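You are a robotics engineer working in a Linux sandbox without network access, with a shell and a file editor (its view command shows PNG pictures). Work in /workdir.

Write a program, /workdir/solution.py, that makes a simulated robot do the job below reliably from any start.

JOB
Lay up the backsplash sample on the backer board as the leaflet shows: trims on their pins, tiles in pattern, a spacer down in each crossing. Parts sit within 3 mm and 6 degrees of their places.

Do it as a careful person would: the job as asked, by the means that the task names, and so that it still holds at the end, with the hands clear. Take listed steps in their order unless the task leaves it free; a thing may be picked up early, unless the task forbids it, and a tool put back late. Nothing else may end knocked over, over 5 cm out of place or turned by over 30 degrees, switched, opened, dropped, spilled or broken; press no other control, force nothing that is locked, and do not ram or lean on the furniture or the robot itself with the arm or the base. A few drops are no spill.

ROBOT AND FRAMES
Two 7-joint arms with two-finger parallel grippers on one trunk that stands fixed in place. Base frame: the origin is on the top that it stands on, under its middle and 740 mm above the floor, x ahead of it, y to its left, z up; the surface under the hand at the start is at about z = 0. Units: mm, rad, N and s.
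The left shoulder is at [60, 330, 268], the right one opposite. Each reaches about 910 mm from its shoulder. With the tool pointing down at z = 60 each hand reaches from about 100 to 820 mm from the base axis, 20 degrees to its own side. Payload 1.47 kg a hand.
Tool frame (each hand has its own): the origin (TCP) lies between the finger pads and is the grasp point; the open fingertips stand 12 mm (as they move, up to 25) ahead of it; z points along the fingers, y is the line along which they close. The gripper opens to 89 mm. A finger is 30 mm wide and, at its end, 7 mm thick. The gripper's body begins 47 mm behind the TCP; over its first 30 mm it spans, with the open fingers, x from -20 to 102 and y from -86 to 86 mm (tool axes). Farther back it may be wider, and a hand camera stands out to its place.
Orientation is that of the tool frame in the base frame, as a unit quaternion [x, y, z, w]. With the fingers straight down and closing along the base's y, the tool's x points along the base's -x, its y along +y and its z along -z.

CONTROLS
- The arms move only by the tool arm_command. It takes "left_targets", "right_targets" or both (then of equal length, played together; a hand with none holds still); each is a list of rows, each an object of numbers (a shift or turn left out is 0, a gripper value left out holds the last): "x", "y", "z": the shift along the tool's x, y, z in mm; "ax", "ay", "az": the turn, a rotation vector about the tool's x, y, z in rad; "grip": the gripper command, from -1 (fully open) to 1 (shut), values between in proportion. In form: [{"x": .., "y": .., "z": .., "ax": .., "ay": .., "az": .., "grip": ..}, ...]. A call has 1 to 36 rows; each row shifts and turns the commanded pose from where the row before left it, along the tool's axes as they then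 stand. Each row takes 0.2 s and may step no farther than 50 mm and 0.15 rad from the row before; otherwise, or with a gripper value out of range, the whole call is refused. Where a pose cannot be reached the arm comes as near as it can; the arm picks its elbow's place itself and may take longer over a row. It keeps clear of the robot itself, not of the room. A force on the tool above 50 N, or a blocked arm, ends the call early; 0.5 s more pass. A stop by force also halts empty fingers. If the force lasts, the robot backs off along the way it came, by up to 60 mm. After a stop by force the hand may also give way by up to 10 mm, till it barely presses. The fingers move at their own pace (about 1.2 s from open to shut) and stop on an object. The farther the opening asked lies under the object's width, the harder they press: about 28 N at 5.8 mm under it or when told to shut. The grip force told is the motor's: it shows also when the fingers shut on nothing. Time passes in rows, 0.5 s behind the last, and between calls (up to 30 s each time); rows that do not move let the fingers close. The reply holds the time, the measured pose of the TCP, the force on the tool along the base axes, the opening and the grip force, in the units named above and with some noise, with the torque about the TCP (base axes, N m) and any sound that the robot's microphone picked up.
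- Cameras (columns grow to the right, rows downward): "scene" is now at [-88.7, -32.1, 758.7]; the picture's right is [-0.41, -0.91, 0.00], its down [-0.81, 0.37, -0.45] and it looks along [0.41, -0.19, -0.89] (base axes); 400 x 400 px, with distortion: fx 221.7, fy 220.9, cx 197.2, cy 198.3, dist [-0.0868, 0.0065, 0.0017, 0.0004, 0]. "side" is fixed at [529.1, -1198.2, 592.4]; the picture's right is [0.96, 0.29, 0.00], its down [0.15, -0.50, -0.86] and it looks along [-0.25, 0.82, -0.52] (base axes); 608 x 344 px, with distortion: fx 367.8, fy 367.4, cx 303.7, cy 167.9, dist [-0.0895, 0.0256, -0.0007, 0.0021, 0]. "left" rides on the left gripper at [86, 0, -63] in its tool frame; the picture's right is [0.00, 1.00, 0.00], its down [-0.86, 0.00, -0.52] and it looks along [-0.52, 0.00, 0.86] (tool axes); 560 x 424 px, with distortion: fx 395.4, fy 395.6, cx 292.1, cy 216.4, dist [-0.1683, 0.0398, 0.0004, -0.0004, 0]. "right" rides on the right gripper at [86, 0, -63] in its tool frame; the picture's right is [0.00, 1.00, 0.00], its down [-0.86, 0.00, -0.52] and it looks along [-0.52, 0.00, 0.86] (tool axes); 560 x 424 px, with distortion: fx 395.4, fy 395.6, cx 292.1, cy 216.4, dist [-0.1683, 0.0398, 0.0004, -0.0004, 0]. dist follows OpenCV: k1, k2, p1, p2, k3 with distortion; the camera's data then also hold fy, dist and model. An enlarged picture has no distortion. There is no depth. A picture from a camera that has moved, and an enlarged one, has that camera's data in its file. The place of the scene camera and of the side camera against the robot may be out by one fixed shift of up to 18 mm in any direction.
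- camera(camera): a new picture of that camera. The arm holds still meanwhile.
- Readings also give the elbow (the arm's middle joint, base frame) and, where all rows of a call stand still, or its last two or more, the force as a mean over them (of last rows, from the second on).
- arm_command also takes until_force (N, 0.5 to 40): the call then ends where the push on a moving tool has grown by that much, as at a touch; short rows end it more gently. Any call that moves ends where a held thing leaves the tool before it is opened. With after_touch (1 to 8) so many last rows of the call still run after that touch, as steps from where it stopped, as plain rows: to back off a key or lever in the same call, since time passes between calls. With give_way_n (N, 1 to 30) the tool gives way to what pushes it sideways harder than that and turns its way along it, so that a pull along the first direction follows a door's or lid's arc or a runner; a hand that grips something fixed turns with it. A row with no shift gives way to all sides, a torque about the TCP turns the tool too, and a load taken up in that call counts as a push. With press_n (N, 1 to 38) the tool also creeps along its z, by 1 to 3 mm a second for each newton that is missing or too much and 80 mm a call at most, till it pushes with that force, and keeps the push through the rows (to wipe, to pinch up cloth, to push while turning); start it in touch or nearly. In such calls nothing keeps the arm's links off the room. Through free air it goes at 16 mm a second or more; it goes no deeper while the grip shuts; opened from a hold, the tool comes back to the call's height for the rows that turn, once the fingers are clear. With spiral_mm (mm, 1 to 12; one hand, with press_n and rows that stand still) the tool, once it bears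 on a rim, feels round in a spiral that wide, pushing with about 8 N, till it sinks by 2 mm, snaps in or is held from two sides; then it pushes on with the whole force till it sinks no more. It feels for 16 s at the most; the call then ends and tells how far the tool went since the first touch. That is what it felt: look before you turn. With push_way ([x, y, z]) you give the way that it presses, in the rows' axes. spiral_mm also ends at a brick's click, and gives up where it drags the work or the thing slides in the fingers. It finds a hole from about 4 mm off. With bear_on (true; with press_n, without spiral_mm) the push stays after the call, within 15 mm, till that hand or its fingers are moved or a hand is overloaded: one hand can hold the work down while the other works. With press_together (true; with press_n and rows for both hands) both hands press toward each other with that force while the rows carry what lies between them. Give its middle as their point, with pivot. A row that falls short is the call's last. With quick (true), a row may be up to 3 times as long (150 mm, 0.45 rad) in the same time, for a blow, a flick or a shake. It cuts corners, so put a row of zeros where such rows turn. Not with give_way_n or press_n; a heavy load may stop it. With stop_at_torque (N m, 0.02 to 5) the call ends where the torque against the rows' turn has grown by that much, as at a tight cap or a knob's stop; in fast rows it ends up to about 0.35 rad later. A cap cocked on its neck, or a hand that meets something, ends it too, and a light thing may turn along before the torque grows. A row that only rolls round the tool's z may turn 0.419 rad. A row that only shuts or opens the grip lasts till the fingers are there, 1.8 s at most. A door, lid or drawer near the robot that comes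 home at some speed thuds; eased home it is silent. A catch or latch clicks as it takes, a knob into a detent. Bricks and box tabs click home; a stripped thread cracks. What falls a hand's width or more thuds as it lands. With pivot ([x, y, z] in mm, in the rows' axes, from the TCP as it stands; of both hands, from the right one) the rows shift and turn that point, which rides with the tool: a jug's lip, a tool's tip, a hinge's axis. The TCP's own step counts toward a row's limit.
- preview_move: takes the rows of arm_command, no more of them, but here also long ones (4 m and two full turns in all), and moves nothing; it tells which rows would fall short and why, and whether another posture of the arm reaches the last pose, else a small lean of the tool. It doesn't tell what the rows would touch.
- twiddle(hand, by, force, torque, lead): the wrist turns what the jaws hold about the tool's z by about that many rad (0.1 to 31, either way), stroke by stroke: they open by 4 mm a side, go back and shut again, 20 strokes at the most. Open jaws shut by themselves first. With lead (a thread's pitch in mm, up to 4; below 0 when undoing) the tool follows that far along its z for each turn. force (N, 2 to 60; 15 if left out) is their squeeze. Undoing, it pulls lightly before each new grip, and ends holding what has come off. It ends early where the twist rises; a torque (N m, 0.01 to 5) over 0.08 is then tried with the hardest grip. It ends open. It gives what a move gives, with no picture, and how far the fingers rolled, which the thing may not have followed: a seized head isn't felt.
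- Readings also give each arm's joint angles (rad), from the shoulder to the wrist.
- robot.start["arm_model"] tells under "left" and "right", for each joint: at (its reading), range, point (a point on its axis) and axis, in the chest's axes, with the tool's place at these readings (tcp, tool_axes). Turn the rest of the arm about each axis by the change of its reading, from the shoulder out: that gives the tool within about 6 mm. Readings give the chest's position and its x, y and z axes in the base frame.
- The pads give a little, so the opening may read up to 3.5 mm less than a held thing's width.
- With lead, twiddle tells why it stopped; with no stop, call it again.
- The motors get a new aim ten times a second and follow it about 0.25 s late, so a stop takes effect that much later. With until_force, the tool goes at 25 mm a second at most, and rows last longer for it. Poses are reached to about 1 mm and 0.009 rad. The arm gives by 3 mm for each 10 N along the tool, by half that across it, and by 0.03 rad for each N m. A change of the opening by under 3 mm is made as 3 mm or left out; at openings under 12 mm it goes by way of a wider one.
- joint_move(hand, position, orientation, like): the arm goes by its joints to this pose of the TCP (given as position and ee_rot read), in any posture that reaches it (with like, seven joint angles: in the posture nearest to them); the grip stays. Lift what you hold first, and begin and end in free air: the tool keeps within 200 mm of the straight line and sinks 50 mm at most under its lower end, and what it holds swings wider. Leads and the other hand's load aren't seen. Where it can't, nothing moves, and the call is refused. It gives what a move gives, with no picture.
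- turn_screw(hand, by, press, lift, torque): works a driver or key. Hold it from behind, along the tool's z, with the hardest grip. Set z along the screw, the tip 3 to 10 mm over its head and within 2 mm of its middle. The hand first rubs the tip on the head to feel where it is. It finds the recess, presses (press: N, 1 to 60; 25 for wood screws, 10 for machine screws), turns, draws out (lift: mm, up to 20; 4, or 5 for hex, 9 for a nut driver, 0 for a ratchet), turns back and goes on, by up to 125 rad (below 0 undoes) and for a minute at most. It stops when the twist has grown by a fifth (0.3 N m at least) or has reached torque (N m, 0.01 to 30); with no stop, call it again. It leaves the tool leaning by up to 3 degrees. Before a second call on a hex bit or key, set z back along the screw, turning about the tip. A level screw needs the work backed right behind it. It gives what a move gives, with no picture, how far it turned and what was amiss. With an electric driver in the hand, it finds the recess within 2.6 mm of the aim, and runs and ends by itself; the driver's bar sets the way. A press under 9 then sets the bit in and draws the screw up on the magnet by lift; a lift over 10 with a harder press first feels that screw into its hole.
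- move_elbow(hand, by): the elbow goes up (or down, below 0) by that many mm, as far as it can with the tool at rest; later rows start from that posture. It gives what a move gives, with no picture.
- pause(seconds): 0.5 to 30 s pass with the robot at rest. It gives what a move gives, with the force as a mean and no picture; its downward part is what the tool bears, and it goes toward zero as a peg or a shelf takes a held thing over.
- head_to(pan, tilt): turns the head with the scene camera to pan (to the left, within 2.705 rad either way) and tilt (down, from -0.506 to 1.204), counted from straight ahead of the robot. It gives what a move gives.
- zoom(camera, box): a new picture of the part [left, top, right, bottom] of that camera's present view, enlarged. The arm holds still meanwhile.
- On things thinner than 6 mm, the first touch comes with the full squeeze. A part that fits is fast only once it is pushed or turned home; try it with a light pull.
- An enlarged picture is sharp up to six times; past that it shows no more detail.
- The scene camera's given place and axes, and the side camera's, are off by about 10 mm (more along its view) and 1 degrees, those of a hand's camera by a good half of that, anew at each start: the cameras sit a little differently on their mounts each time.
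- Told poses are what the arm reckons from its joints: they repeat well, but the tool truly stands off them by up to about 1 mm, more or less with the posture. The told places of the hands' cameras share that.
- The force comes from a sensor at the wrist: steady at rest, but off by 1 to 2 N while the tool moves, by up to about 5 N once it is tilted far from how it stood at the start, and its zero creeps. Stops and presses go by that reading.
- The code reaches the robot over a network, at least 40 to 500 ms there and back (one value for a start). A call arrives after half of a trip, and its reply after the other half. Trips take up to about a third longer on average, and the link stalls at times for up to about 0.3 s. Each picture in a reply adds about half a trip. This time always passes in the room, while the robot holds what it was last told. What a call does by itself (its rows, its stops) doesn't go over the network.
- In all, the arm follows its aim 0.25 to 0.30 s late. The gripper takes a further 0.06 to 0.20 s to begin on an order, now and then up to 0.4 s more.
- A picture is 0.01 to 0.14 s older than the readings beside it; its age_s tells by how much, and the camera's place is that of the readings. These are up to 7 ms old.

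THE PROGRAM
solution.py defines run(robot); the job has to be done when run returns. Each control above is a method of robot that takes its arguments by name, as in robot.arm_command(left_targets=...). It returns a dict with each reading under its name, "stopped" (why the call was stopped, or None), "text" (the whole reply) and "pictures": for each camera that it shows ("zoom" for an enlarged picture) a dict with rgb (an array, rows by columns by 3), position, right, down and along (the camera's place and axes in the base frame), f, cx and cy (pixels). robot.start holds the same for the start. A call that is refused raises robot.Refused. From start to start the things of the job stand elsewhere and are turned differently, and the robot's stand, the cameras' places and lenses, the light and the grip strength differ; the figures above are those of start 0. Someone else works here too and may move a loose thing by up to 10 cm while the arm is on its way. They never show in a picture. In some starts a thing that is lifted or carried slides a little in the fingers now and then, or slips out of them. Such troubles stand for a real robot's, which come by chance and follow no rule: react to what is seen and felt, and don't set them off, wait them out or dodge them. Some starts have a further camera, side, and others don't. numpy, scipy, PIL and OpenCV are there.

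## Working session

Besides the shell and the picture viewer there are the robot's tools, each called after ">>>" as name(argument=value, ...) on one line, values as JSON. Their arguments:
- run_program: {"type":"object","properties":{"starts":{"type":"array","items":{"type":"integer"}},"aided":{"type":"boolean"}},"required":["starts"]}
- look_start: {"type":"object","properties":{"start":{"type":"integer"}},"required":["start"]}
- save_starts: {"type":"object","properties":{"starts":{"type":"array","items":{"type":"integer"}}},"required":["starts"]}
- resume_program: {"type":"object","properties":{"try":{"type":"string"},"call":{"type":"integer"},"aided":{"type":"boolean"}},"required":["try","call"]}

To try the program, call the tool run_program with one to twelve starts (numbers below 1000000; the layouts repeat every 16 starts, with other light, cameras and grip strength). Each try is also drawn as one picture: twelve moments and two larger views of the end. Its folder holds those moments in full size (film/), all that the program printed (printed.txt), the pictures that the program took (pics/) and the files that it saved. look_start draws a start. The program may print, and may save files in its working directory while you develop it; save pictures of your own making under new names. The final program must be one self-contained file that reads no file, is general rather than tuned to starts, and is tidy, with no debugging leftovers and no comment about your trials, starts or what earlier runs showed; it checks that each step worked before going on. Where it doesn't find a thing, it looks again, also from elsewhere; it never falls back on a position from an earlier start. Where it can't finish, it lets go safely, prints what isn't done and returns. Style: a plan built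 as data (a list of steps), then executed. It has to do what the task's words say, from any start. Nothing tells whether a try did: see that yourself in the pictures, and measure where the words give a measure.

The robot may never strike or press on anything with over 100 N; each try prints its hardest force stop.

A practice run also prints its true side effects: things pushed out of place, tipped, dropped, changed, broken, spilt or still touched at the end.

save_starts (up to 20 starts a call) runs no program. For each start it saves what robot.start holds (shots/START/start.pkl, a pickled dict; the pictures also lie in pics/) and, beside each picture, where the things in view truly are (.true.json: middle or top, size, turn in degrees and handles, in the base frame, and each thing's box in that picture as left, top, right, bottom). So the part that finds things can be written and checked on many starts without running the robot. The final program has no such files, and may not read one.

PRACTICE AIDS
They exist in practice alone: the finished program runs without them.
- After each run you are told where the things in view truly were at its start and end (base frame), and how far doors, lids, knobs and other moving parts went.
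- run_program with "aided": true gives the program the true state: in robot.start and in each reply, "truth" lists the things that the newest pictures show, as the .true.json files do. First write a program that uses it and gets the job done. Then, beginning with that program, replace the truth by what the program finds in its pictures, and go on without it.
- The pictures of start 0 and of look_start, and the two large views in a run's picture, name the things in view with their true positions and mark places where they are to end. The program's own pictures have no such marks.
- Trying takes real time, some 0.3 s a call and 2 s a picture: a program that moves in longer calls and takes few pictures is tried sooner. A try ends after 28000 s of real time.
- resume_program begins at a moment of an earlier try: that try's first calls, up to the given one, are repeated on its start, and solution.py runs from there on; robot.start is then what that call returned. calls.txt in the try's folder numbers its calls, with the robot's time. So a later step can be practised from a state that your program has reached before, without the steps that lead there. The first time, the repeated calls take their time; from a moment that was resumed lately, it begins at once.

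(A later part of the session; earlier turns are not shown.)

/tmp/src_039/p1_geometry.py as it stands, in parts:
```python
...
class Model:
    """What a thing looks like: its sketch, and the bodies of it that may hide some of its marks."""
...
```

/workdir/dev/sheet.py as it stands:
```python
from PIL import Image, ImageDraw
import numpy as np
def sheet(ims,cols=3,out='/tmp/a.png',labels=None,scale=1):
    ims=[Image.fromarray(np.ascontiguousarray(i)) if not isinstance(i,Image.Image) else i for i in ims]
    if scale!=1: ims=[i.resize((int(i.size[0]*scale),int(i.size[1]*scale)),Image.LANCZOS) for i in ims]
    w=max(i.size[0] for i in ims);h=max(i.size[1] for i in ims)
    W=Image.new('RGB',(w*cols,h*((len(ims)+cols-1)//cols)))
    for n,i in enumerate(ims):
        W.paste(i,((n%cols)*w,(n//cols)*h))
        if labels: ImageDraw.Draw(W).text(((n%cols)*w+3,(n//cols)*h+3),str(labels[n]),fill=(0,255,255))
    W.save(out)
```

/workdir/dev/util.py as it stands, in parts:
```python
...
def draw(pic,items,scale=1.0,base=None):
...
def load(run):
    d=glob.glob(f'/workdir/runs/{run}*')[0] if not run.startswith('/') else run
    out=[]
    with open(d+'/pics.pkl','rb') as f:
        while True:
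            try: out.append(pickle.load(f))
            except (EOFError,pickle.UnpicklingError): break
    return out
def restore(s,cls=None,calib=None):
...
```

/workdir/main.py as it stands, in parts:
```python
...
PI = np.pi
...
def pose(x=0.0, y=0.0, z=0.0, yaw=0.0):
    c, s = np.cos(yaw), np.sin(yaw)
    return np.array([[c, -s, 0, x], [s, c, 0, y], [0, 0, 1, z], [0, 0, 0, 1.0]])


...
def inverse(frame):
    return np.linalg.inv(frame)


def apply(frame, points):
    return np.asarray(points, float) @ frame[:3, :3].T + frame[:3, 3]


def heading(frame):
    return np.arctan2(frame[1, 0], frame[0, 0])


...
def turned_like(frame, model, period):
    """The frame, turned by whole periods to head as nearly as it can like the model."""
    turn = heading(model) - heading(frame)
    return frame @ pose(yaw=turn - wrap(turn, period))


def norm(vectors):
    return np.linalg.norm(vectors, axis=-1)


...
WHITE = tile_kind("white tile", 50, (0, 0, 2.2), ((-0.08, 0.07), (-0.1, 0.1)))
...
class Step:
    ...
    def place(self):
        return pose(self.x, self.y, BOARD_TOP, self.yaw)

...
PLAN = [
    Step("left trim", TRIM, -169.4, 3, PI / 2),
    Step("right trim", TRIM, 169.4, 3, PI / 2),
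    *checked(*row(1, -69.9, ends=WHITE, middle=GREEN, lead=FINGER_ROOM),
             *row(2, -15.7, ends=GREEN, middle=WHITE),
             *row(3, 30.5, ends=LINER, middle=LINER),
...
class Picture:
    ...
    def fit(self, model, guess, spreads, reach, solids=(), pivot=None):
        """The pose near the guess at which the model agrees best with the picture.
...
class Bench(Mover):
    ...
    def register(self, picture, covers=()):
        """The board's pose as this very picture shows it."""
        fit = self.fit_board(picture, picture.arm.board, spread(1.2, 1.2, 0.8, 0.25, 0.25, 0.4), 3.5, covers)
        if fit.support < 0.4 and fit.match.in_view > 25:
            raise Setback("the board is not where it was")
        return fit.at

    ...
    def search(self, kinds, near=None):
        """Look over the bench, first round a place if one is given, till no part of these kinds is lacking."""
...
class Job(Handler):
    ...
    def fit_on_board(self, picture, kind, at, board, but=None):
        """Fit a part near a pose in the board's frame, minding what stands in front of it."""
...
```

```bash
cd /workdir && cat > /tmp/close.py <<'EOF'
import sys,re,glob; sys.path.insert(0,'/workdir/dev')
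from util import *
rows=[]
for d in sorted(glob.glob('/workdir/runs/041_*')):
    S=load(d); byn={s['n']:s for s in S}
    tb=[x for s in S for x in (s['truth'] or []) if x['name']=='backer board'][-1]
    B=pose(*tb['centre'][:2],0,np.radians(tb['yaw']))
    B=turned_like(B,S[-1]['board'],PI)
    # the told yaw is rounded: take the program's own
    B=pose(*tb['centre'][:2],0,heading(S[-1]['board']))
    out=[]
    for l in open(d+'/log.txt'):
        m=re.search(r'CLOSE (.*) kept \[(.*?)\] now \[(.*?)\] yaw (\S+) (\d+)/(\d+) pin(\d+) # (\d+)',l)
        if not m: continue
        step=[s for s in PLAN if s.name==m[1]][0]; kept=np.array(m[2].split(),float); now=np.array(m[3].split(),float)
        T=[apply(inverse(B),np.array(x['centre']))[:2] for x in byn[int(m[8])]['truth'] if 'tile' in x['name']]
        t=min(T,key=lambda p:norm(p-step.place[:2,3]))-step.place[:2,3]
        rows.append((d[-3:],m[1],kept,now,t,float(m[4]),int(m[5]),int(m[6]),int(m[7]),m[8]))
E=np.array([r[3]-r[4] for r in rows]); print(len(rows),'mean',E.mean(0),'sd',E.std(0), 'max true',max(norm(r[4]) for r in rows))
for r in rows:
    if norm(r[3]-r[4])>1.3 or norm(r[3])>1.6 or norm(r[4])>1.6 or r[8]<4 or abs(r[5])>1.6: print(r[0],r[1][:26].ljust(26),'kept',r[2].round(1),'now',r[3].round(1),'true',r[4].round(1),r[5:])
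EOF
python3 /tmp/close.py; for s in 628 656 666; do grep -a -B4 "does not lie where" runs/041_start$s/log.txt | cut -c1-200; done
```

```text
117 mean [-0.08 -0.24] sd [0.97 0.82] max true 2.69229610658245
627 left green tile of row 2   kept [-0.5  0.6] now [-0.7 -0.1] true [-0.7  0.3] (-0.8, 22, 54, 0, '168')
627 right green tile of row 2  kept [ 0.6 -0.5] now [1.5 0.5] true [1.9 1.1] (0.5, 9, 40, 0, '169')
627 left blue liner of row 3   kept [ 0.2 -0.2] now [-0.1 -0.7] true [ 0.1 -0.9] (-1.3, 16, 46, 1, '171')
627 right blue liner of row 3  kept [-0.4  0.6] now [ 0.7 -0.5] true [0.7 0.9] (-0.8, 50, 72, 12, '172')
628 middle green tile of row 1 kept [-0.6 -0.7] now [-0.4 -2.4] true [-0.2 -1.1] (-0.4, 44, 53, 20, '179')
628 right green tile of row 2  kept [0.2 0.9] now [0.7 2.1] true [0.8 0.4] (-0.3, 50, 56, 10, '181')
628 left blue liner of row 3   kept [ 0.  -0.6] now [-1.3 -0.7] true [-1.7  0.8] (-1.2, 5, 34, 1, '183')
628 right blue liner of row 3  kept [ 0.4 -1.1] now [ 0.2 -1.6] true [-0.1 -0.8] (0.3, 56, 63, 4, '184')
628 middle blue liner of row 3 kept [ 0.1 -0.1] now [ 0.7 -2. ] true [ 0.1 -0.5] (0.1, 56, 60, 7, '185')
629 left green tile of row 2   kept [-0.2 -0. ] now [-0.7  0.1] true [-0.1 -0.2] (0.1, 11, 41, 0, '180')
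629 right green tile of row 2  kept [0.1 0.1] now [0.4 0.1] true [0.5 0.6] (0.5, 10, 40, 0, '181')
629 middle blue liner of row 3 kept [-0.3  0.6] now [0.1 0.5] true [0.6 0.5] (0.9, 10, 37, 0, '185')
630 middle green tile of row 1 kept [0.6 0.8] now [1. 1.] true [2.5 0.9] (0.0, 28, 54, 0, '173')
630 left green tile of row 2   kept [ 0.2 -0.1] now [-0.1 -0.9] true [ 0.3 -0.1] (-0.4, 9, 39, 0, '174')
630 right green tile of row 2  kept [0. 0.] now [0.4 1.3] true [0.9 0.5] (-0.5, 10, 40, 0, '175')
630 left blue liner of row 3   kept [0.2 0.7] now [0.  0.8] true [-0.  -0.3] (-0.0, 4, 33, 0, '177')
630 right blue liner of row 3  kept [-0.5  0.8] now [1.3 0.5] true [1.6 1.3] (0.5, 32, 64, 5, '178')
630 middle blue liner of row 3 kept [ 0.2 -0.7] now [-0.2 -0.9] true [-0.2 -0.5] (0.1, 8, 35, 1, '179')
630 middle green tile of row 4 kept [-0.6  0.5] now [-0.6  0.4] true [-0.6  0.3] (0.2, 23, 60, 1, '182')
631 right white tile of row 1  kept [0.7 0.4] now [ 1.6 -0. ] true [0.9 0.8] (0.0, 42, 42, 14, '169')
631 right green tile of row 2  kept [0.6 0.3] now [1.3 1.9] true [1.4 0.6] (-0.3, 10, 40, 0, '172')
631 left blue liner of row 3   kept [-0.  -0.7] now [-0.1  0.2] true [-0.  -0.5] (-0.2, 10, 45, 0, '174')
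631 right blue liner of row 3  kept [0.1 1.9] now [ 0.4 -0.1] true [-0.3  1.5] (0.1, 57, 76, 13, '175')
631 middle blue liner of row 3 kept [0.9 0.5] now [0.4 1.6] true [-0.1  0.5] (0.6, 41, 60, 7, '176')
631 middle green tile of row 4 kept [ 0.5 -0.6] now [0.2 0.3] true [0.2 0.3] (0.0, 25, 60, 1, '179')
633 left white tile of row 1   kept [ 0.  -0.9] now [-1.  -1.3] true [-0.8 -1.1] (0.2, 43, 44, 12, '183')
633 middle green tile of row 1 kept [ 0.3 -0.2] now [0.9 0.9] true [-0.  -0.1] (-0.2, 84, 89, 27, '185')
633 left green tile of row 2   kept [-0.5 -0. ] now [-0.4  0.8] true [-0.8  0.7] (0.1, 11, 50, 0, '186')
633 right green tile of row 2  kept [0.6 0.4] now [0.7 0.8] true [0.8 0.7] (1.1, 9, 41, 0, '187')
633 left blue liner of row 3   kept [0.1 0.9] now [-0.2  0.7] true [0.2 0.5] (-0.2, 12, 44, 0, '189')
633 right blue liner of row 3  kept [ 0.2 -0. ] now [-0.5  0. ] true [-0.2  0.5] (-0.1, 8, 44, 0, '190')
634 left white tile of row 1   kept [-0.3  0.3] now [-0.7 -0.5] true [ 0.7 -1.1] (-0.1, 43, 43, 13, '180')
634 right white tile of row 1  kept [-0.1  0.3] now [0.3 0.2] true [1.  2.4] (-0.1, 95, 95, 31, '181')
634 middle green tile of row 1 kept [0.7 0.6] now [0.6 0.6] true [1.9 0.7] (0.0, 26, 55, 0, '182')
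634 left green tile of row 2   kept [0.2 0.3] now [-1.8  1.2] true [-0.8 -0.2] (-0.4, 10, 39, 0, '183')
634 right green tile of row 2  kept [0.6 0.3] now [0.8 1.1] true [0.8 1.4] (0.3, 21, 54, 0, '184')
634 left blue liner of row 3   kept [-0.4  0.3] now [-0.9  0.1] true [-1.2 -1.2] (0.1, 8, 39, 0, '186')
634 right blue liner of row 3  kept [ 0.6 -0.2] now [ 0.7 -1.5] true [0.2 1.4] (-0.2, 54, 73, 15, '187')
634 left white tile of row 4   kept [-0.9  0.3] now [-0.8  0.2] true [-1.8 -1.2] (-0.3, 77, 77, 14, '189')
634 right white tile of row 4  kept [ 0.2 -0.5] now [ 0.9 -0.4] true [-0.4  1.4] (-0.2, 96, 96, 31, '190')
634 middle green tile of row 4 kept [ 0.7 -0.4] now [ 0.3 -0.2] true [-0.7  0.6] (-0.4, 26, 61, 1, '191')
650 middle green tile of row 1 kept [0.6 0.4] now [ 0.6 -1.6] true [0.  0.6] (-0.2, 45, 52, 19, '258')
650 left green tile of row 2   kept [ 0.  -0.1] now [0.1 1.3] true [0.1 0.2] (-0.3, 23, 53, 0, '259')
650 right green tile of row 2  kept [0.2 0.1] now [6.2 0.1] true [0.6 0.1] (2.6, 9, 38, 0, '260')
650 right blue liner of row 3  kept [0.1 0.3] now [0.4 0.3] true [0.5 0.1] (1.9, 4, 33, 0, '263')
650 middle blue liner of row 3 kept [ 0.  -0.2] now [-0.5  0.8] true [-0.7  0.6] (0.7, 9, 35, 1, '264')
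656 middle green tile of row 1 kept [ 0.4 -0.3] now [ 0.1 -2.1] true [ 0.3 -0.1] (-0.1, 38, 38, 13, '170')
656 right green tile of row 2  kept [-0.3  0.3] now [-6.3  1.4] true [ 0.1 -0.3] (0.4, 10, 34, 0, '172')
656 left blue liner of row 3   kept [0.  0.6] now [-0.6 -1.1] true [-0.4  0.5] (-0.9, 46, 50, 4, '174')
656 right blue liner of row 3  kept [-0.  -0.2] now [ 0.3 -0.9] true [ 0.3 -0.5] (-1.1, 4, 26, 0, '175')
656 middle blue liner of row 3 kept [ 0.2 -1. ] now [0.2 0.1] true [ 0.4 -0.5] (1.3, 4, 26, 0, '176')
656 middle green tile of row 4 kept [-0.2 -0.6] now [-0.2 -0.6] true [ 0.6 -0.7] (0.2, 13, 42, 1, '179')
666 left white tile of row 1   kept [-0.1 -0. ] now [-0.4 -0.2] true [-0.8  1.2] (-0.1, 44, 44, 14, '195')
666 left green tile of row 2   kept [-0.1  0.1] now [-0.2  0.9] true [-0.   1.2] (0.1, 12, 50, 0, '198')
666 right blue liner of row 3  kept [ 0.3 -1.5] now [ 0.1 -1.8] true [ 0.9 -1.9] (0.4, 4, 35, 0, '202')
666 middle blue liner of row 3 kept [-0.6 -0.6] now [-0.7 -2.1] true [-0.3 -0.4] (-0.3, 54, 60, 5, '203')
666 left white tile of row 4   kept [-0.3  0.3] now [-0.4  0.2] true [0.7 2.2] (0.3, 77, 81, 11, '204')
666 right white tile of row 4  kept [-0.1 -0.5] now [-0.4  1. ] true [1.2 0. ] (-0.4, 72, 80, 7, '205')
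[1191.6 c770]    . joint r 0 (295.5,-166.7,77.7 y-90.0) w 88.5 F [-0.5, 0.3, 0.2] q [0.58, -0.34, 0.04, 2.88, 0.02, 0.6, 2.16] dq 0.03  
[1191.6 c770] enter 3 routes -> right cost 0.0 (295.9,-166.7,78.0 y-89.9) [cpu 0.02]
[1191.6 c771] picture #180 right [cpu 0.02]
[1191.6 c771] fit_board #180 hits 288/350 pin126 d [-0.68  1.07  0.05  0.46 -0.01 -0.05] [cpu 0.04]
[1191.6 c771] SETBACK the green tile does not lie where it was put
[1130.9 c747]    . joint r 0 (286.6,-150.6,78.0 y-91.0) w 0.0 F [-0.3, -0.3, -0.2] q [0.67, -0.33, -0.0, 2.87, 0.0, 0.6, 2.25] dq 0.01  
[1130.9 c747] enter 3 routes -> right cost 0.0 (286.9,-150.5,78.0 y-91.1) [cpu 0.38]
[1130.9 c748] picture #171 right [cpu 0.02]
[1130.9 c748] fit_board #171 hits 333/383 pin171 d [ 0.27 -0.06  0.06  0.12 -0.22  0.1 ] [cpu 0.04]
[1130.9 c748] SETBACK the green tile does not lie where it was put
[1137.1 c880]    . joint r 0 (356.2,240.2,77.5 y-94.3) w 88.9 F [0.2, 0.1, 0.0] q [1.1, 0.75, -0.01, 1.4, 0.01, 0.99, 2.73] dq 0.01  
[1137.1 c880] enter 3 routes -> right cost 0.0 (356.4,240.7,78.0 y-94.5) [cpu 0.03]
[1137.1 c881] picture #201 right [cpu 0.02]
[1137.1 c881] fit_board #201 hits 274/308 pin134 d [-0.24 -1.4   0.17 -0.22  0.19 -0.16] [cpu 0.04]
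[1137.1 c881] SETBACK the blue liner does not lie where it was put
```

```bash
cd /workdir && W=210 dev/L 041_start650 1100 1460 | grep -v "fit_board\|picture #" | head -90
```

```text
[1100.0 c798] gauge #180 spacer (-53.0,11.6,12.0 y-0.5) 49/55 pin29 TRUE [358.0, 222.0, 17.0] y-95.0 t0
[1100.0 c798] finish ----- left spacer over row 2
[1100.0 c798] lay ===== left spacer over row 2: (-53.0,11.6,12.0 y-0.5) misfit 0.61 [cpu 1.34]
[1104.7 c802] enter 960 routes -> left cost 1.0 (388.7,-192.7,100.0 y14.0) (388.7,-192.7,37.1 y14.0) (388.7,-192.7,82.1 y14.0) (325.0,63.3,82.1 y-5.0) (325.0,63.3,64.1 y-5.0) (325.0,63.3,49.1 y-5.0)
[1104.7 c803] note wanted (388.8,-192.5,0.0 y16.3) #181 green:0 white:0 blue :0 trim:0 space:3
[1106.2 c805] enter 320 routes -> left cost 1.0 (388.8,-192.5,100.0 y16.3) (388.8,-192.5,37.1 y16.3) (388.8,-192.5,82.1 y16.3) (325.0,63.3,82.1 y-5.0) (325.0,63.3,64.1 y-5.0) (325.0,63.3,49.1 y-5.0)
[1108.0 c807] note wanted (388.9,-192.3,0.0 y15.6) #182 green:0 white:0 blue :0 trim:0 space:3
[1111.8 c808] feel_down by 28.0 short -0.0
[1113.6 c809] pick_up spacer (388.9,-192.3,0.0 y15.6) hold (0.0,0.0,37.2 y0.0) w 14.0 TRUE [306.0, -51.0, 19.0] y85.0 t0
[1120.9 c812] in_hand #183 hold (0.5,0.4,37.2 y7.7) 28/28 pin17
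[1122.0 c814] in_hand #184 hold (0.3,0.8,37.2 y9.9) 26/27 pin19
[1123.3 c816] in_hand #185 hold (0.4,0.5,37.2 y8.7) 29/29 pin21
[1123.3 c816] line_up goal (325.7,63.8,49.1 y3.7) from (325.6,63.6,64.3 y4.9)
[1126.5 c818] feel_down by 15.0 short 3.6
[1128.7 c821] gauge #186 spacer (54.2,9.9,12.0 y-0.4) 58/60 pin38 TRUE [348.0, 115.0, 17.0] y-96.0 t0
[1128.7 c821] finish ----- right spacer over row 2
[1128.7 c821] lay ===== right spacer over row 2: (54.2,9.9,12.0 y-0.4) misfit 0.92 [cpu 1.30]
[1136.8 c826] enter 640 routes -> left cost 10.0 (602.1,390.3,100.0 y69.9 tilt-0.0,12.6) (602.1,390.3,38.9 y69.9 tilt-0.0,12.6) (602.1,390.3,83.9 y69.9 tilt-0.0,12.6) (377.1,171.3,83.9 y40.0 tilt-0.0,12.6) (377
[1136.8 c827] note wanted (600.5,384.4,0.0 y25.0) #187 green:0 white:0 blue :0 trim:0 space:2
[1138.4 c829] enter 320 routes -> left cost 10.0 (602.4,389.6,100.0 y70.0 tilt0.0,12.6) (602.4,389.6,38.9 y70.0 tilt0.0,12.6) (602.4,389.6,83.9 y70.0 tilt0.0,12.6) (377.1,171.3,83.9 y40.0 tilt-0.0,12.6) (377.1,
[1139.6 c831] note wanted (600.8,385.1,0.0 y24.7) #188 green:0 white:0 blue :0 trim:0 space:2
[1142.6 c832] feel_down by 28.0 short 0.3
[1144.4 c833] pick_up spacer (600.8,385.1,0.0 y24.7) hold (3.9,3.9,39.3 y45.0 tilt0.0,12.6) w 14.0 TRUE [599.0, 384.0, 14.0] y24.0 t0
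[1146.5 c834] SETBACK the left hand did not get where it was sent
[1149.3 c836] enter 240 routes -> left cost -12.0 (526.0,464.9,200.0 y90.0)
[1149.3 c837] measure ODD #189 fallen spacer (648.5,387.8,0.0 y164.7)
[1149.3 c837] note #189 green:0 white:0 blue :0 trim:0 space:1
[1155.3 c838] enter 250 routes -> left cost -12.0 (296.3,121.4,170.0 y180.0)
[1155.3 c839] note #190 green:0 white:0 blue :0 trim:0 space:1
[1157.9 c840] enter 250 routes -> left cost -11.6 (325.5,236.4,170.0 y-150.0)
[1157.9 c841] note #191 green:0 white:0 blue :0 trim:0 space:1
[1161.5 c842] enter 250 routes -> left cost -12.0 (210.5,44.7,170.0 y-150.0)
[1161.5 c843] note #192 green:0 white:0 blue :0 trim:0 space:1
[1161.5 c843] doubtful_steps DOUBT ['right white tile of row 4'] [cpu 2.63]
[1167.6 c844] enter 3 routes -> left cost 0.0 (384.1,-11.9,78.0 y85.0)
[1167.6 c845] gauge #193 white tile (108.5,76.7,12.0 y0.2) 89/89 pin19 TRUE [384.0, 4.0, 17.0] y-95.0 t0
[1168.8 c846] enter 3 routes -> left cost 0.0 (384.1,-11.9,78.0 y85.0)
[1168.8 c847] gauge #194 white tile (108.5,76.7,12.0 y0.2) 89/89 pin19 TRUE [384.0, 4.0, 17.0] y-95.0 t0
[1168.8 c847] finish ----- right white tile of row 4
[1186.6 c856] enter 320 routes -> right cost 15.9 (573.9,-143.9,100.0 y-100.9 tilt-0.0,20.6) (573.9,-143.9,39.5 y-100.9 tilt-0.0,20.6) (573.9,-143.9,84.5 y-100.9 tilt-0.0,20.6) (378.6,160.8,84.5 y-50.0 tilt0.0,
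[1186.6 c857] note wanted (575.1,-135.4,0.0 y35.8) #195 green:0 white:0 blue :0 trim:0 space:1
[1188.1 c859] enter 320 routes -> right cost 15.9 (573.7,-144.2,100.0 y-99.2 tilt0.0,20.6) (573.7,-144.2,39.5 y-99.2 tilt0.0,20.6) (573.7,-144.2,84.5 y-99.2 tilt0.0,20.6) (378.6,160.8,84.5 y-50.0 tilt0.0,20.6) 
[1189.2 c861] note wanted (574.8,-135.4,0.0 y35.9) #196 green:0 white:0 blue :0 trim:0 space:1
[1192.2 c862] feel_down by 28.0 short 0.1
[1194.2 c863] pick_up spacer (574.8,-135.4,0.0 y35.9) hold (-6.4,-6.4,39.5 y-135.0 tilt0.0,20.6) w 14.0 TRUE [384.0, 4.0, 17.0] y-95.0 t0
[1207.5 c867] in_hand #197 hold (-5.9,-5.6,39.5 y-134.7 tilt0.0,20.6) 54/55 pin38
[1207.5 c867] line_up goal (376.5,162.0,50.6 y-49.7 tilt-0.2,20.6) from (378.5,160.2,65.9 y-49.9 tilt-0.2,20.6)
[1210.1 c869] feel_down by 15.0 short 11.8
[1211.2 c871] in_hand #198 hold (-5.8,-6.3,39.5 y-133.3 tilt0.0,20.6) 49/52 pin33
[1211.2 c871] line_up goal (377.0,161.6,51.1 y-48.2 tilt-0.1,20.5) from (376.8,161.7,65.3 y-49.5 tilt-0.1,20.5)
[1215.1 c874] feel_down by 15.0 short 3.7
[1217.5 c877] gauge #199 spacer (-55.3,49.1,12.0 y-0.0) 60/61 pin52 TRUE [357.0, 223.0, 17.0] y-96.0 t0
[1217.5 c877] finish ----- left spacer over row 3
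[1217.5 c877] lay ===== left spacer over row 3: (-55.3,49.1,12.0 y-0.0) misfit 0.84 [cpu 1.56]
[1217.5 c877] enter 2 routes -> NONE
[1217.5 c877] enter 2 routes -> NONE
[1217.5 c877] enter 2 routes -> NONE
[1217.5 c877] enter 2 routes -> NONE
[1217.5 c877] enter 2 routes -> NONE
[1217.5 c877] enter 2 routes -> NONE
[1217.5 c877] enter 2 routes -> NONE
[1217.5 c877] enter 2 routes -> NONE
[1217.5 c877] enter 2 routes -> NONE
[1217.5 c877] enter 2 routes -> NONE
[1217.5 c877] enter 2 routes -> NONE
[1235.2 c886] enter 2 routes -> left cost 13.5 (629.6,393.0,100.0 y164.7 tilt-0.0,16.0) (629.6,393.0,28.8 y164.7 tilt-0.0,16.0) (629.6,393.0,73.8 y164.7 tilt-0.0,16.0) (598.7,458.9,73.8 y40.0 tilt-0.0,16.0) (57
[1235.2 c887] measure ODD #200 fallen spacer (648.5,387.5,0.0 y166.7)
[1235.2 c887] note wanted (648.5,387.5,0.0 y166.7) #200 green:0 white:0 blue :0 trim:0 space:0
[1237.7 c889] enter 2 routes -> left cost 13.5 (629.4,392.0,100.0 y166.7 tilt0.0,16.0) (629.4,392.0,28.8 y166.7 tilt0.0,16.0) (629.4,392.0,73.8 y166.7 tilt0.0,16.0) (598.7,458.9,73.8 y40.0 tilt-0.0,16.0) (574.9
[1238.9 c891] measure ODD #201 fallen spacer (648.3,387.5,0.0 y166.2)
[1238.9 c891] note wanted (648.3,387.5,0.0 y166.2) #201 green:0 white:0 blue :0 trim:0 space:0
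[1242.2 c892] feel_down by 28.0 short 0.1
[1245.1 c894] SETBACK the fingers did not close on the fallen spacer
[1257.0 c898] enter 250 routes -> left cost -12.0 (296.3,121.4,170.0 y180.0)
[1257.0 c899] note #202 green:0 white:0 blue :0 trim:0 space:0
[1259.7 c900] enter 250 routes -> left cost -11.6 (325.5,236.4,170.0 y-150.0)
[1259.7 c901] note #203 green:0 white:0 blue :0 trim:0 space:0
[1262.7 c902] enter 250 routes -> left cost -12.0 (210.5,44.7,170.0 y-150.0)
[1262.7 c903] note #204 green:0 white:0 blue :0 trim:0 space:0
[1262.7 c903] doubtful_steps DOUBT ['right white tile of row 4'] [cpu 3.24]
[1268.6 c904] enter 3 routes -> left cost 0.0 (384.1,-11.9,78.0 y85.0)
[1268.6 c905] gauge #205 white tile (108.3,76.7,12.0 y0.3) 89/89 pin19 TRUE [384.0, 4.0, 17.0] y-95.0 t0
[1269.8 c906] enter 3 routes -> left cost 0.0 (384.1,-11.9,78.0 y85.0)
[1269.8 c907] gauge #206 white tile (108.3,76.7,12.0 y0.2) 89/89 pin19 TRUE [384.0, 4.0, 17.0] y-95.0 t0
[1269.8 c907] finish ----- right white tile of row 4
[1269.8 c907] enter 2 routes -> NONE
[1269.8 c907] enter 2 routes -> NONE
[1269.8 c907] enter 2 routes -> NONE
[1269.8 c907] enter 2 routes -> NONE
[1269.8 c907] enter 2 routes -> NONE
```

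```bash
cd /workdir && export OMP_NUM_THREADS=1 && cat > /tmp/close2.py <<'EOF'
import sys,re,glob; sys.path.insert(0,'/workdir/dev')
from util import *
data=[]
for d in sorted(glob.glob('/workdir/runs/041_*')):
    S=load(d)
    tb=[x for s in S for x in (s['truth'] or []) if x['name']=='backer board'][-1]
    B=pose(*tb['centre'][:2],0,heading(S[-1]['board']))
    for s in S[-12:]:
        miss=[t for t in PLAN if t.name not in s['laid']]
        if len(miss)!=1: continue
        step=miss[0]
        T=[apply(inverse(B),np.array(x['centre']))[:2] for x in s['truth'] if 'tile' in x['name']]
        t=min(T,key=lambda p:norm(p-step.place[:2,3]))-step.place[:2,3]
        data.append((d[-3:],s,step.name,t))
pickle.dump(data,open('/tmp/close.pkl','wb')); print(len(data))
EOF
python3 /tmp/close2.py; cat > /tmp/close3.py <<'EOF'
import sys,re,glob; sys.path.insert(0,'/workdir/dev')
from util import *
import collections
data=pickle.load(open('/tmp/close.pkl','rb')); G=collections.defaultdict(list)
for run,s,name,t in data:
    b,pic=restore(s); step=[x for x in PLAN if x.name==name][0]; part=b.loose[-1]
    board=b.register(pic); fit=b.fit_on_board(pic,step.kind,inverse(b.board)@part.at,board)
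    now=(inverse(board)@fit.at-step.place)[:2,3]
    G[name].append(f"{fit.support:.2f}/{fit.pinning}" + (f"*{run}#{s['n']}{(now-t).round(1)}" if norm(now-t)>2.2 or fit.support<0.55 else ''))
for k,v in G.items(): print(k[:28].ljust(28),' '.join(v))
EOF
python3 /tmp/close3.py
```

```text
120
left white tile of row 1     1.00/30 1.00/13 1.00/29 1.00/14 1.00/29 0.98/12 1.00/13 1.00/13 1.00/14 1.00/14
right white tile of row 1    1.00/14 1.00/14 1.00/13 1.00/14 1.00/14 0.97/12 1.00/31*634#181[-0.8 -2.2] 1.00/13 0.95/12 0.98/12
middle green tile of row 1   1.00/27 0.83/20 0.94/24 0.82/27 0.98/13 0.94/27 0.83/27 0.87/19*650#258[ 0.6 -2.2] 1.00/13 0.93/22
left green tile of row 2     0.70/22 0.54/10*628#180[-0.3  0.3] 0.65/11 0.76/10 0.98/7 0.69/14 0.82/11 0.61/26 0.52/8*656#171[-0.  -0.3] 0.60/7
right green tile of row 2    0.67/10 0.89/10 0.77/10 0.55/10 0.72/10 0.76/8 0.76/22 0.57/1*650#260[5.6 0. ] 0.88/0*656#172[-6.4  1.7] 0.66/11
middle white tile of row 2   0.99/19 1.00/20 1.00/21 1.00/19 0.99/19 0.93/16 1.00/20 0.89/12 1.00/10 0.90/14
left blue liner of row 3     0.84/16 0.73/4 0.86/5 0.78/4 0.64/14 0.76/14 0.73/5 0.80/10 0.92/4 0.54/0*666#201[-6.6 -1. ]
right blue liner of row 3    0.69/12 0.89/4 0.88/5 0.66/5 0.75/13 0.60/9 0.74/15*634#187[ 0.5 -2.9] 0.59/5 0.78/4 0.78/5
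middle blue liner of row 3   0.85/9 0.93/7 0.74/7 0.72/7 0.80/7 0.87/9 0.74/9 0.79/10 0.78/5 0.90/5
left white tile of row 4     1.00/33 1.00/15 1.00/14 1.00/15 1.00/33 0.91/8 1.00/14 1.00/15 1.00/15 0.95/11*666#204[-1.2 -1.9]
right white tile of row 4    1.00/31 1.00/15 0.99/13 1.00/15 1.00/17 0.88/19 1.00/31 0.97/12 0.99/14 0.90/7
middle green tile of row 4   0.91/28 0.87/25 0.87/27 0.82/26 0.78/29 1.00/28 0.82/29 0.90/29 0.74/14 0.89/29
```

```bash
cd /workdir && export OMP_NUM_THREADS=1 && cat > /tmp/close4.py <<'EOF'
import sys,re,glob; sys.path.insert(0,'/workdir/dev')
from util import *
data=pickle.load(open('/tmp/close.pkl','rb')); ims=[];labs=[]
for run,s,name,t in data:
    if (run,s['n']) not in (('628',180),('656',171),('650',260),('656',172),('666',201),('630',175)): continue
    b,pic=restore(s); step=[x for x in PLAN if x.name==name][0]; part=b.loose[-1]
    board=b.register(pic); fit=b.fit_on_board(pic,step.kind,inverse(b.board)@part.at,board)
    ims.append(draw(pic,[(fit,(255,0,255))],scale=1.2)); labs.append(f'{run} {s["n"]} {name}')
sheet(ims,cols=3,out='/tmp/v.png',labels=labs)
EOF
python3 /tmp/close4.py
```

```text
(no output)
```

View /tmp/v.png

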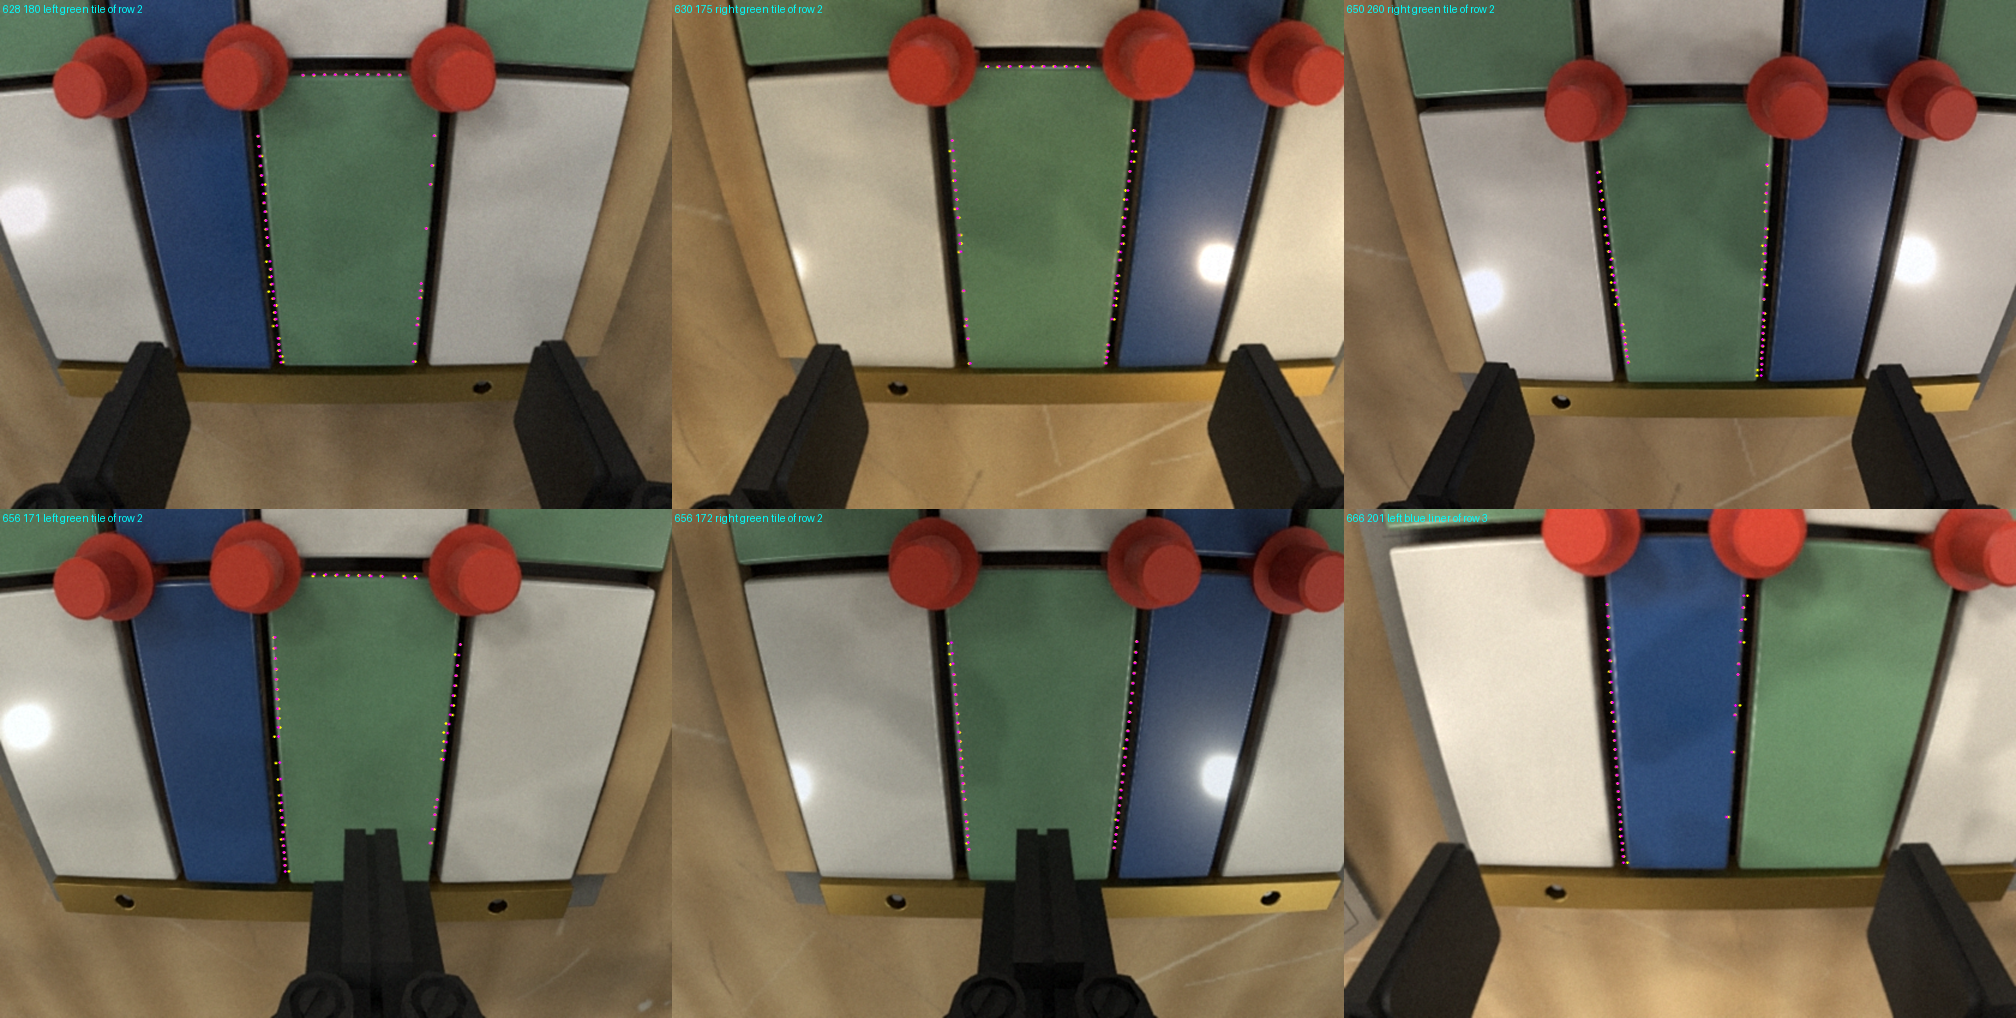

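```bash
cd /workdir && export OMP_NUM_THREADS=1 && sed -n '/^def outline/,/^def rim_probes/p' src/p1_geometry.py; grep -n "class Model" -A8 src/p1_geometry.py; cat > /tmp/close5.py <<'EOF'
import sys,re,glob; sys.path.insert(0,'/workdir/dev')
from util import *
import collections
data=pickle.load(open('/tmp/close.pkl','rb'))
pre=[]
for run,s,name,t in data:
    b,pic=restore(s); step=[x for x in PLAN if x.name==name][0]
    if step.kind is WHITE: continue
    pre.append((run,s['n'],b,pic,step,b.register(pic),t))
for k in (0,0.15,0.3,0.5):
    E=[];S=[];Pn=[]
    for run,n,b,pic,step,board,t in pre:
        sk=step.kind.model.sketch.copy(); sk[:,4]+=k
        kind=replace(step.kind,model=Model(sk))
        fit=b.fit_on_board(pic,kind,inverse(b.board)@b.loose[-1].at,board)
        E.append((inverse(board)@fit.at-step.place)[:2,3]-t); S.append(fit.support); Pn.append(fit.pinning)
    E=np.array(E); print(k,'support',np.percentile(S,(0,10,50)),'pin',np.percentile(Pn,(0,10,50)),'err',np.percentile(norm(E),(50,90,97,100)))
EOF
python3 /tmp/close5.py
```

```text
def outline(solid, tint, step):
    hull, strokes = solid.hull, []
    for face, neighbours in enumerate(hull.neighbors):
        for corner, other in enumerate(neighbours):
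            normals = hull.equations[[face, other], :3]
            if face < other and normals[0] @ normals[1] < 0.999:
                a, b = hull.points[np.delete(hull.simplices[face], corner)]
                strokes.append(stroke(a, b, normals, tint, step))
    return placed_sketch(solid.frame, np.concatenate(strokes))


@dataclass
class Model:
    """What a thing looks like: its sketch, and the bodies of it that may hide some of its marks."""
    sketch: np.ndarray
    bodies: tuple = ()


def rim_probes(half_length, half_width, inside, outside, step):
224:class Model:
225-    """What a thing looks like: its sketch, and the bodies of it that may hide some of its marks."""
226-    sketch: np.ndarray
227-    bodies: tuple = ()
228-
229-
230-def rim_probes(half_length, half_width, inside, outside, step):
231-    """Pairs of points just inside and just outside a rectangle."""
232-    pairs = []
0 support [0.52 0.6  0.78] pin [ 0.  4. 10.] err [0.87 1.71 5.45 6.64]
0.15 support [0.48 0.68 0.89] pin [ 0.  4. 10.] err [0.73 1.44 2.31 6.22]
0.3 support [0.85 0.89 0.97] pin [ 3.  4. 10.] err [0.71 1.46 1.8  2.33]
0.5 support [0.89 0.96 1.  ] pin [ 3.  4. 10.] err [0.73 1.48 1.83 2.33]
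```

```bash
cd /workdir && V=1 W=190 dev/L 041_start650 1236 1246 | grep -v "fit_board" | head -20; W=200 dev/L 041_start650 1270 1520 | grep -v "fit_board\|picture #\|NONE\|250 routes\|note #" | head -60
```

```text
[1237.7 c888] . arm_c l 1 (629.3,392.3,100.1 y166.9 tilt0.3,15.9) w 26.0 F [-0.9, 0.1, 0.0] 
[1237.7 c889] enter 2 routes -> left cost 13.5 (629.4,392.0,100.0 y166.7 tilt0.0,16.0) (629.4,392.0,28.8 y166.7 tilt0.0,16.0) (629.4,392.0,73.8 y166.7 tilt0.0,16.0) (598.7,458.9,73.8 y40.0 t
[1238.9 c890] . arm_c l 2 (629.6,392.2,56.8 y166.9 tilt0.3,16.0) w 26.0 F [-1.0, -0.1, 0.7] 
[1238.9 c891] picture #201 left
[1238.9 c891] measure ODD #201 fallen spacer (648.3,387.5,0.0 y166.2)
[1238.9 c891] note wanted (648.3,387.5,0.0 y166.2) #201 green:0 white:0 blue :0 trim:0 space:0
[1242.2 c892] . arm_c l 10 (629.0,391.8,28.9 y166.9 tilt0.3,16.0) w 26.0 F [-0.7, -0.4, 0.5] {'until_force': 5} 
[1242.2 c892] feel_down by 28.0 short 0.1
[1243.5 c893] . arm_c l 1 (628.9,391.7,28.8 y166.9 tilt0.3,15.9) w 21.5 F [-0.8, -0.6, 0.3] 
[1245.1 c894] . arm_c l 1 (628.9,391.7,28.8 y166.9 tilt0.3,15.9) w 25.5 F [-0.9, -0.5, 0.4] 
[1245.1 c894] SETBACK the fingers did not close on the fallen spacer
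[1277.4 c912] enter 2 routes -> left cost 13.5 (629.3,392.2,100.0 y166.2 tilt-0.0,16.0) (629.3,392.2,28.8 y166.2 tilt0.0,16.0) (629.3,392.2,73.8 y166.2 tilt-0.0,16.0) (598.7,458.9,73.8 y40.0 tilt-0.0,
[1277.4 c913] measure ODD #207 fallen spacer (648.4,387.4,0.0 y165.5)
[1277.4 c913] note wanted (648.4,387.4,0.0 y165.5) #207 green:0 white:0 blue :0 trim:0 space:0
[1279.2 c915] enter 2 routes -> left cost 13.5 (629.5,392.3,100.0 y165.5 tilt-0.0,16.0) (629.5,392.3,28.8 y165.5 tilt-0.0,16.0) (629.5,392.3,73.8 y165.5 tilt-0.0,16.0) (598.7,458.9,73.8 y40.0 tilt-0.0
[1280.4 c917] measure ODD #208 fallen spacer (648.3,387.3,0.0 y165.9)
[1280.4 c917] note wanted (648.3,387.3,0.0 y165.9) #208 green:0 white:0 blue :0 trim:0 space:0
[1283.7 c918] feel_down by 28.0 short -0.1
[1286.3 c920] SETBACK the fingers did not close on the fallen spacer
[1304.3 c929] doubtful_steps DOUBT ['right white tile of row 4'] [cpu 3.26]
[1310.3 c930] enter 3 routes -> left cost 0.3 (384.1,-11.9,78.0 y85.0)
[1310.3 c931] gauge #212 white tile (108.4,76.7,12.0 y0.2) 89/89 pin19 TRUE [384.0, 4.0, 17.0] y-95.0 t0
[1311.5 c932] enter 3 routes -> left cost 0.8 (384.1,-11.9,78.0 y85.0)
[1311.5 c933] gauge #213 white tile (108.4,76.7,12.0 y0.2) 89/89 pin19 TRUE [384.0, 4.0, 17.0] y-95.0 t0
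[1311.5 c933] finish ----- right white tile of row 4
[1320.9 c938] enter 2 routes -> left cost 14.3 (629.3,392.1,100.0 y165.9 tilt0.0,16.0) (629.3,392.1,28.8 y165.9 tilt0.0,16.0) (629.3,392.1,73.8 y165.9 tilt0.0,16.0) (598.7,458.9,73.8 y40.0 tilt-0.0,16
[1320.9 c939] measure ODD #214 fallen spacer (647.7,386.7,0.0 y163.6)
[1320.9 c939] note wanted (647.7,386.7,0.0 y163.6) #214 green:0 white:0 blue :0 trim:0 space:0
[1322.6 c941] enter 2 routes -> left cost 13.7 (628.9,392.2,100.0 y163.6 tilt0.0,16.0) (628.9,392.2,28.8 y163.6 tilt0.0,16.0) (628.9,392.2,73.8 y163.6 tilt0.0,16.0) (598.7,458.9,73.8 y40.0 tilt-0.0,16
[1324.0 c943] measure ODD #215 fallen spacer (647.5,386.5,0.0 y164.0)
[1324.0 c943] note wanted (647.5,386.5,0.0 y164.0) #215 green:0 white:0 blue :0 trim:0 space:0
[1327.3 c944] feel_down by 28.0 short 0.3
[1330.2 c946] SETBACK the fingers did not close on the fallen spacer
[1348.3 c955] doubtful_steps DOUBT ['right white tile of row 4'] [cpu 3.01]
[1354.4 c956] enter 3 routes -> left cost 1.8 (384.1,-11.9,78.0 y85.0)
[1354.4 c957] gauge #219 white tile (108.4,76.7,12.0 y0.2) 89/89 pin19 TRUE [384.0, 4.0, 17.0] y-95.0 t0
[1355.5 c958] enter 3 routes -> left cost 0.3 (384.1,-11.9,78.0 y85.0)
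[1355.5 c959] gauge #220 white tile (108.5,76.7,12.0 y0.2) 89/89 pin19 TRUE [384.0, 4.0, 17.0] y-95.0 t0
[1355.5 c959] finish ----- right white tile of row 4
[1365.0 c964] enter 2 routes -> left cost 14.8 (628.7,391.9,100.0 y164.0 tilt0.0,16.0) (628.7,391.9,28.8 y164.0 tilt0.0,16.0) (628.7,391.9,73.8 y164.0 tilt0.0,16.0) (598.7,458.9,73.8 y40.0 tilt-0.0,16
[1365.0 c965] measure ODD #221 fallen spacer (647.8,387.3,0.0 y165.5)
[1365.0 c965] note wanted (647.8,387.3,0.0 y165.5) #221 green:0 white:0 blue :0 trim:0 space:0
[1366.8 c967] enter 2 routes -> left cost 14.1 (628.8,392.2,100.0 y165.5 tilt-0.0,16.0) (628.8,392.2,28.8 y165.5 tilt-0.0,16.0) (628.8,392.2,73.8 y165.5 tilt-0.0,16.0) (598.7,458.9,73.8 y40.0 tilt-0.0
[1368.0 c969] measure ODD #222 fallen spacer (647.7,387.1,0.0 y164.9)
[1368.0 c969] note wanted (647.7,387.1,0.0 y164.9) #222 green:0 white:0 blue :0 trim:0 space:0
[1371.3 c970] feel_down by 28.0 short 0.3
[1373.6 c972] SETBACK the fingers did not close on the fallen spacer
[1392.6 c982] doubtful_steps DOUBT ['right white tile of row 4'] [cpu 3.04]
[1398.7 c983] enter 3 routes -> left cost 1.0 (384.1,-11.9,78.0 y85.0)
[1398.7 c984] gauge #226 white tile (108.5,76.7,12.0 y0.2) 89/89 pin19 TRUE [384.0, 4.0, 17.0] y-95.0 t0
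[1399.8 c985] enter 3 routes -> left cost 2.7 (384.1,-11.9,78.0 y85.0)
[1399.8 c986] gauge #227 white tile (108.3,76.7,12.0 y0.2) 89/89 pin19 TRUE [384.0, 4.0, 17.0] y-95.0 t0
[1399.8 c986] finish ----- right white tile of row 4
[1409.4 c991] enter 2 routes -> left cost 16.9 (628.8,392.2,100.0 y164.9 tilt0.0,16.0) (628.8,392.2,28.8 y164.9 tilt-0.0,16.0) (628.8,392.2,73.8 y164.9 tilt0.0,16.0) (598.7,458.9,73.8 y40.0 tilt-0.0,1
[1409.4 c992] measure ODD #228 fallen spacer (647.7,387.7,0.0 y165.4)
[1409.4 c992] note wanted (647.7,387.7,0.0 y165.4) #228 green:0 white:0 blue :0 trim:0 space:0
[1411.6 c994] enter 2 routes -> left cost 17.4 (628.8,392.6,100.0 y165.4 tilt-0.0,16.0) (628.8,392.6,28.8 y165.4 tilt-0.0,16.0) (628.8,392.6,73.8 y165.4 tilt-0.0,16.0) (598.7,458.9,73.8 y40.0 tilt-0.0
[1412.8 c996] measure ODD #229 fallen spacer (647.8,387.8,0.0 y165.4)
[1412.8 c996] note wanted (647.8,387.8,0.0 y165.4) #229 green:0 white:0 blue :0 trim:0 space:0
[1416.2 c997] feel_down by 28.0 short 3.3
[1416.2 c997] SETBACK a finger met something on its way down
[1435.1 c1007] doubtful_steps DOUBT ['right white tile of row 4'] [cpu 3.30]
[1441.1 c1008] enter 3 routes -> left cost 0.4 (384.1,-11.9,78.0 y85.0)
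[1441.1 c1009] gauge #233 white tile (108.3,76.7,12.0 y0.2) 89/89 pin19 TRUE [384.0, 4.0, 17.0] y-95.0 t0
[1442.3 c1010] enter 3 routes -> left cost 2.7 (384.1,-11.9,78.0 y85.0)
[1442.3 c1011] gauge #234 white tile (108.4,76.7,12.0 y0.2) 89/89 pin19 TRUE [384.0, 4.0, 17.0] y-95.0 t0
[1442.3 c1011] finish ----- right white tile of row 4
[1442.3 c1011] move_aside -> False
[1451.9 c1016] enter 89 routes -> left cost 3.5 (647.5,387.0,113.5 y105.4 tilt0.0,20.1) (647.5,387.0,53.5 y105.4 tilt0.0,20.1) (617.8,382.8,53.5 y105.4 tilt0.0,20.1)
[1451.9 c1017] SETBACK the fallen spacer is not where it was
[1455.0 c1019] enter 226 routes -> left cost -12.0 (668.0,449.5,200.0 y90.0)
```

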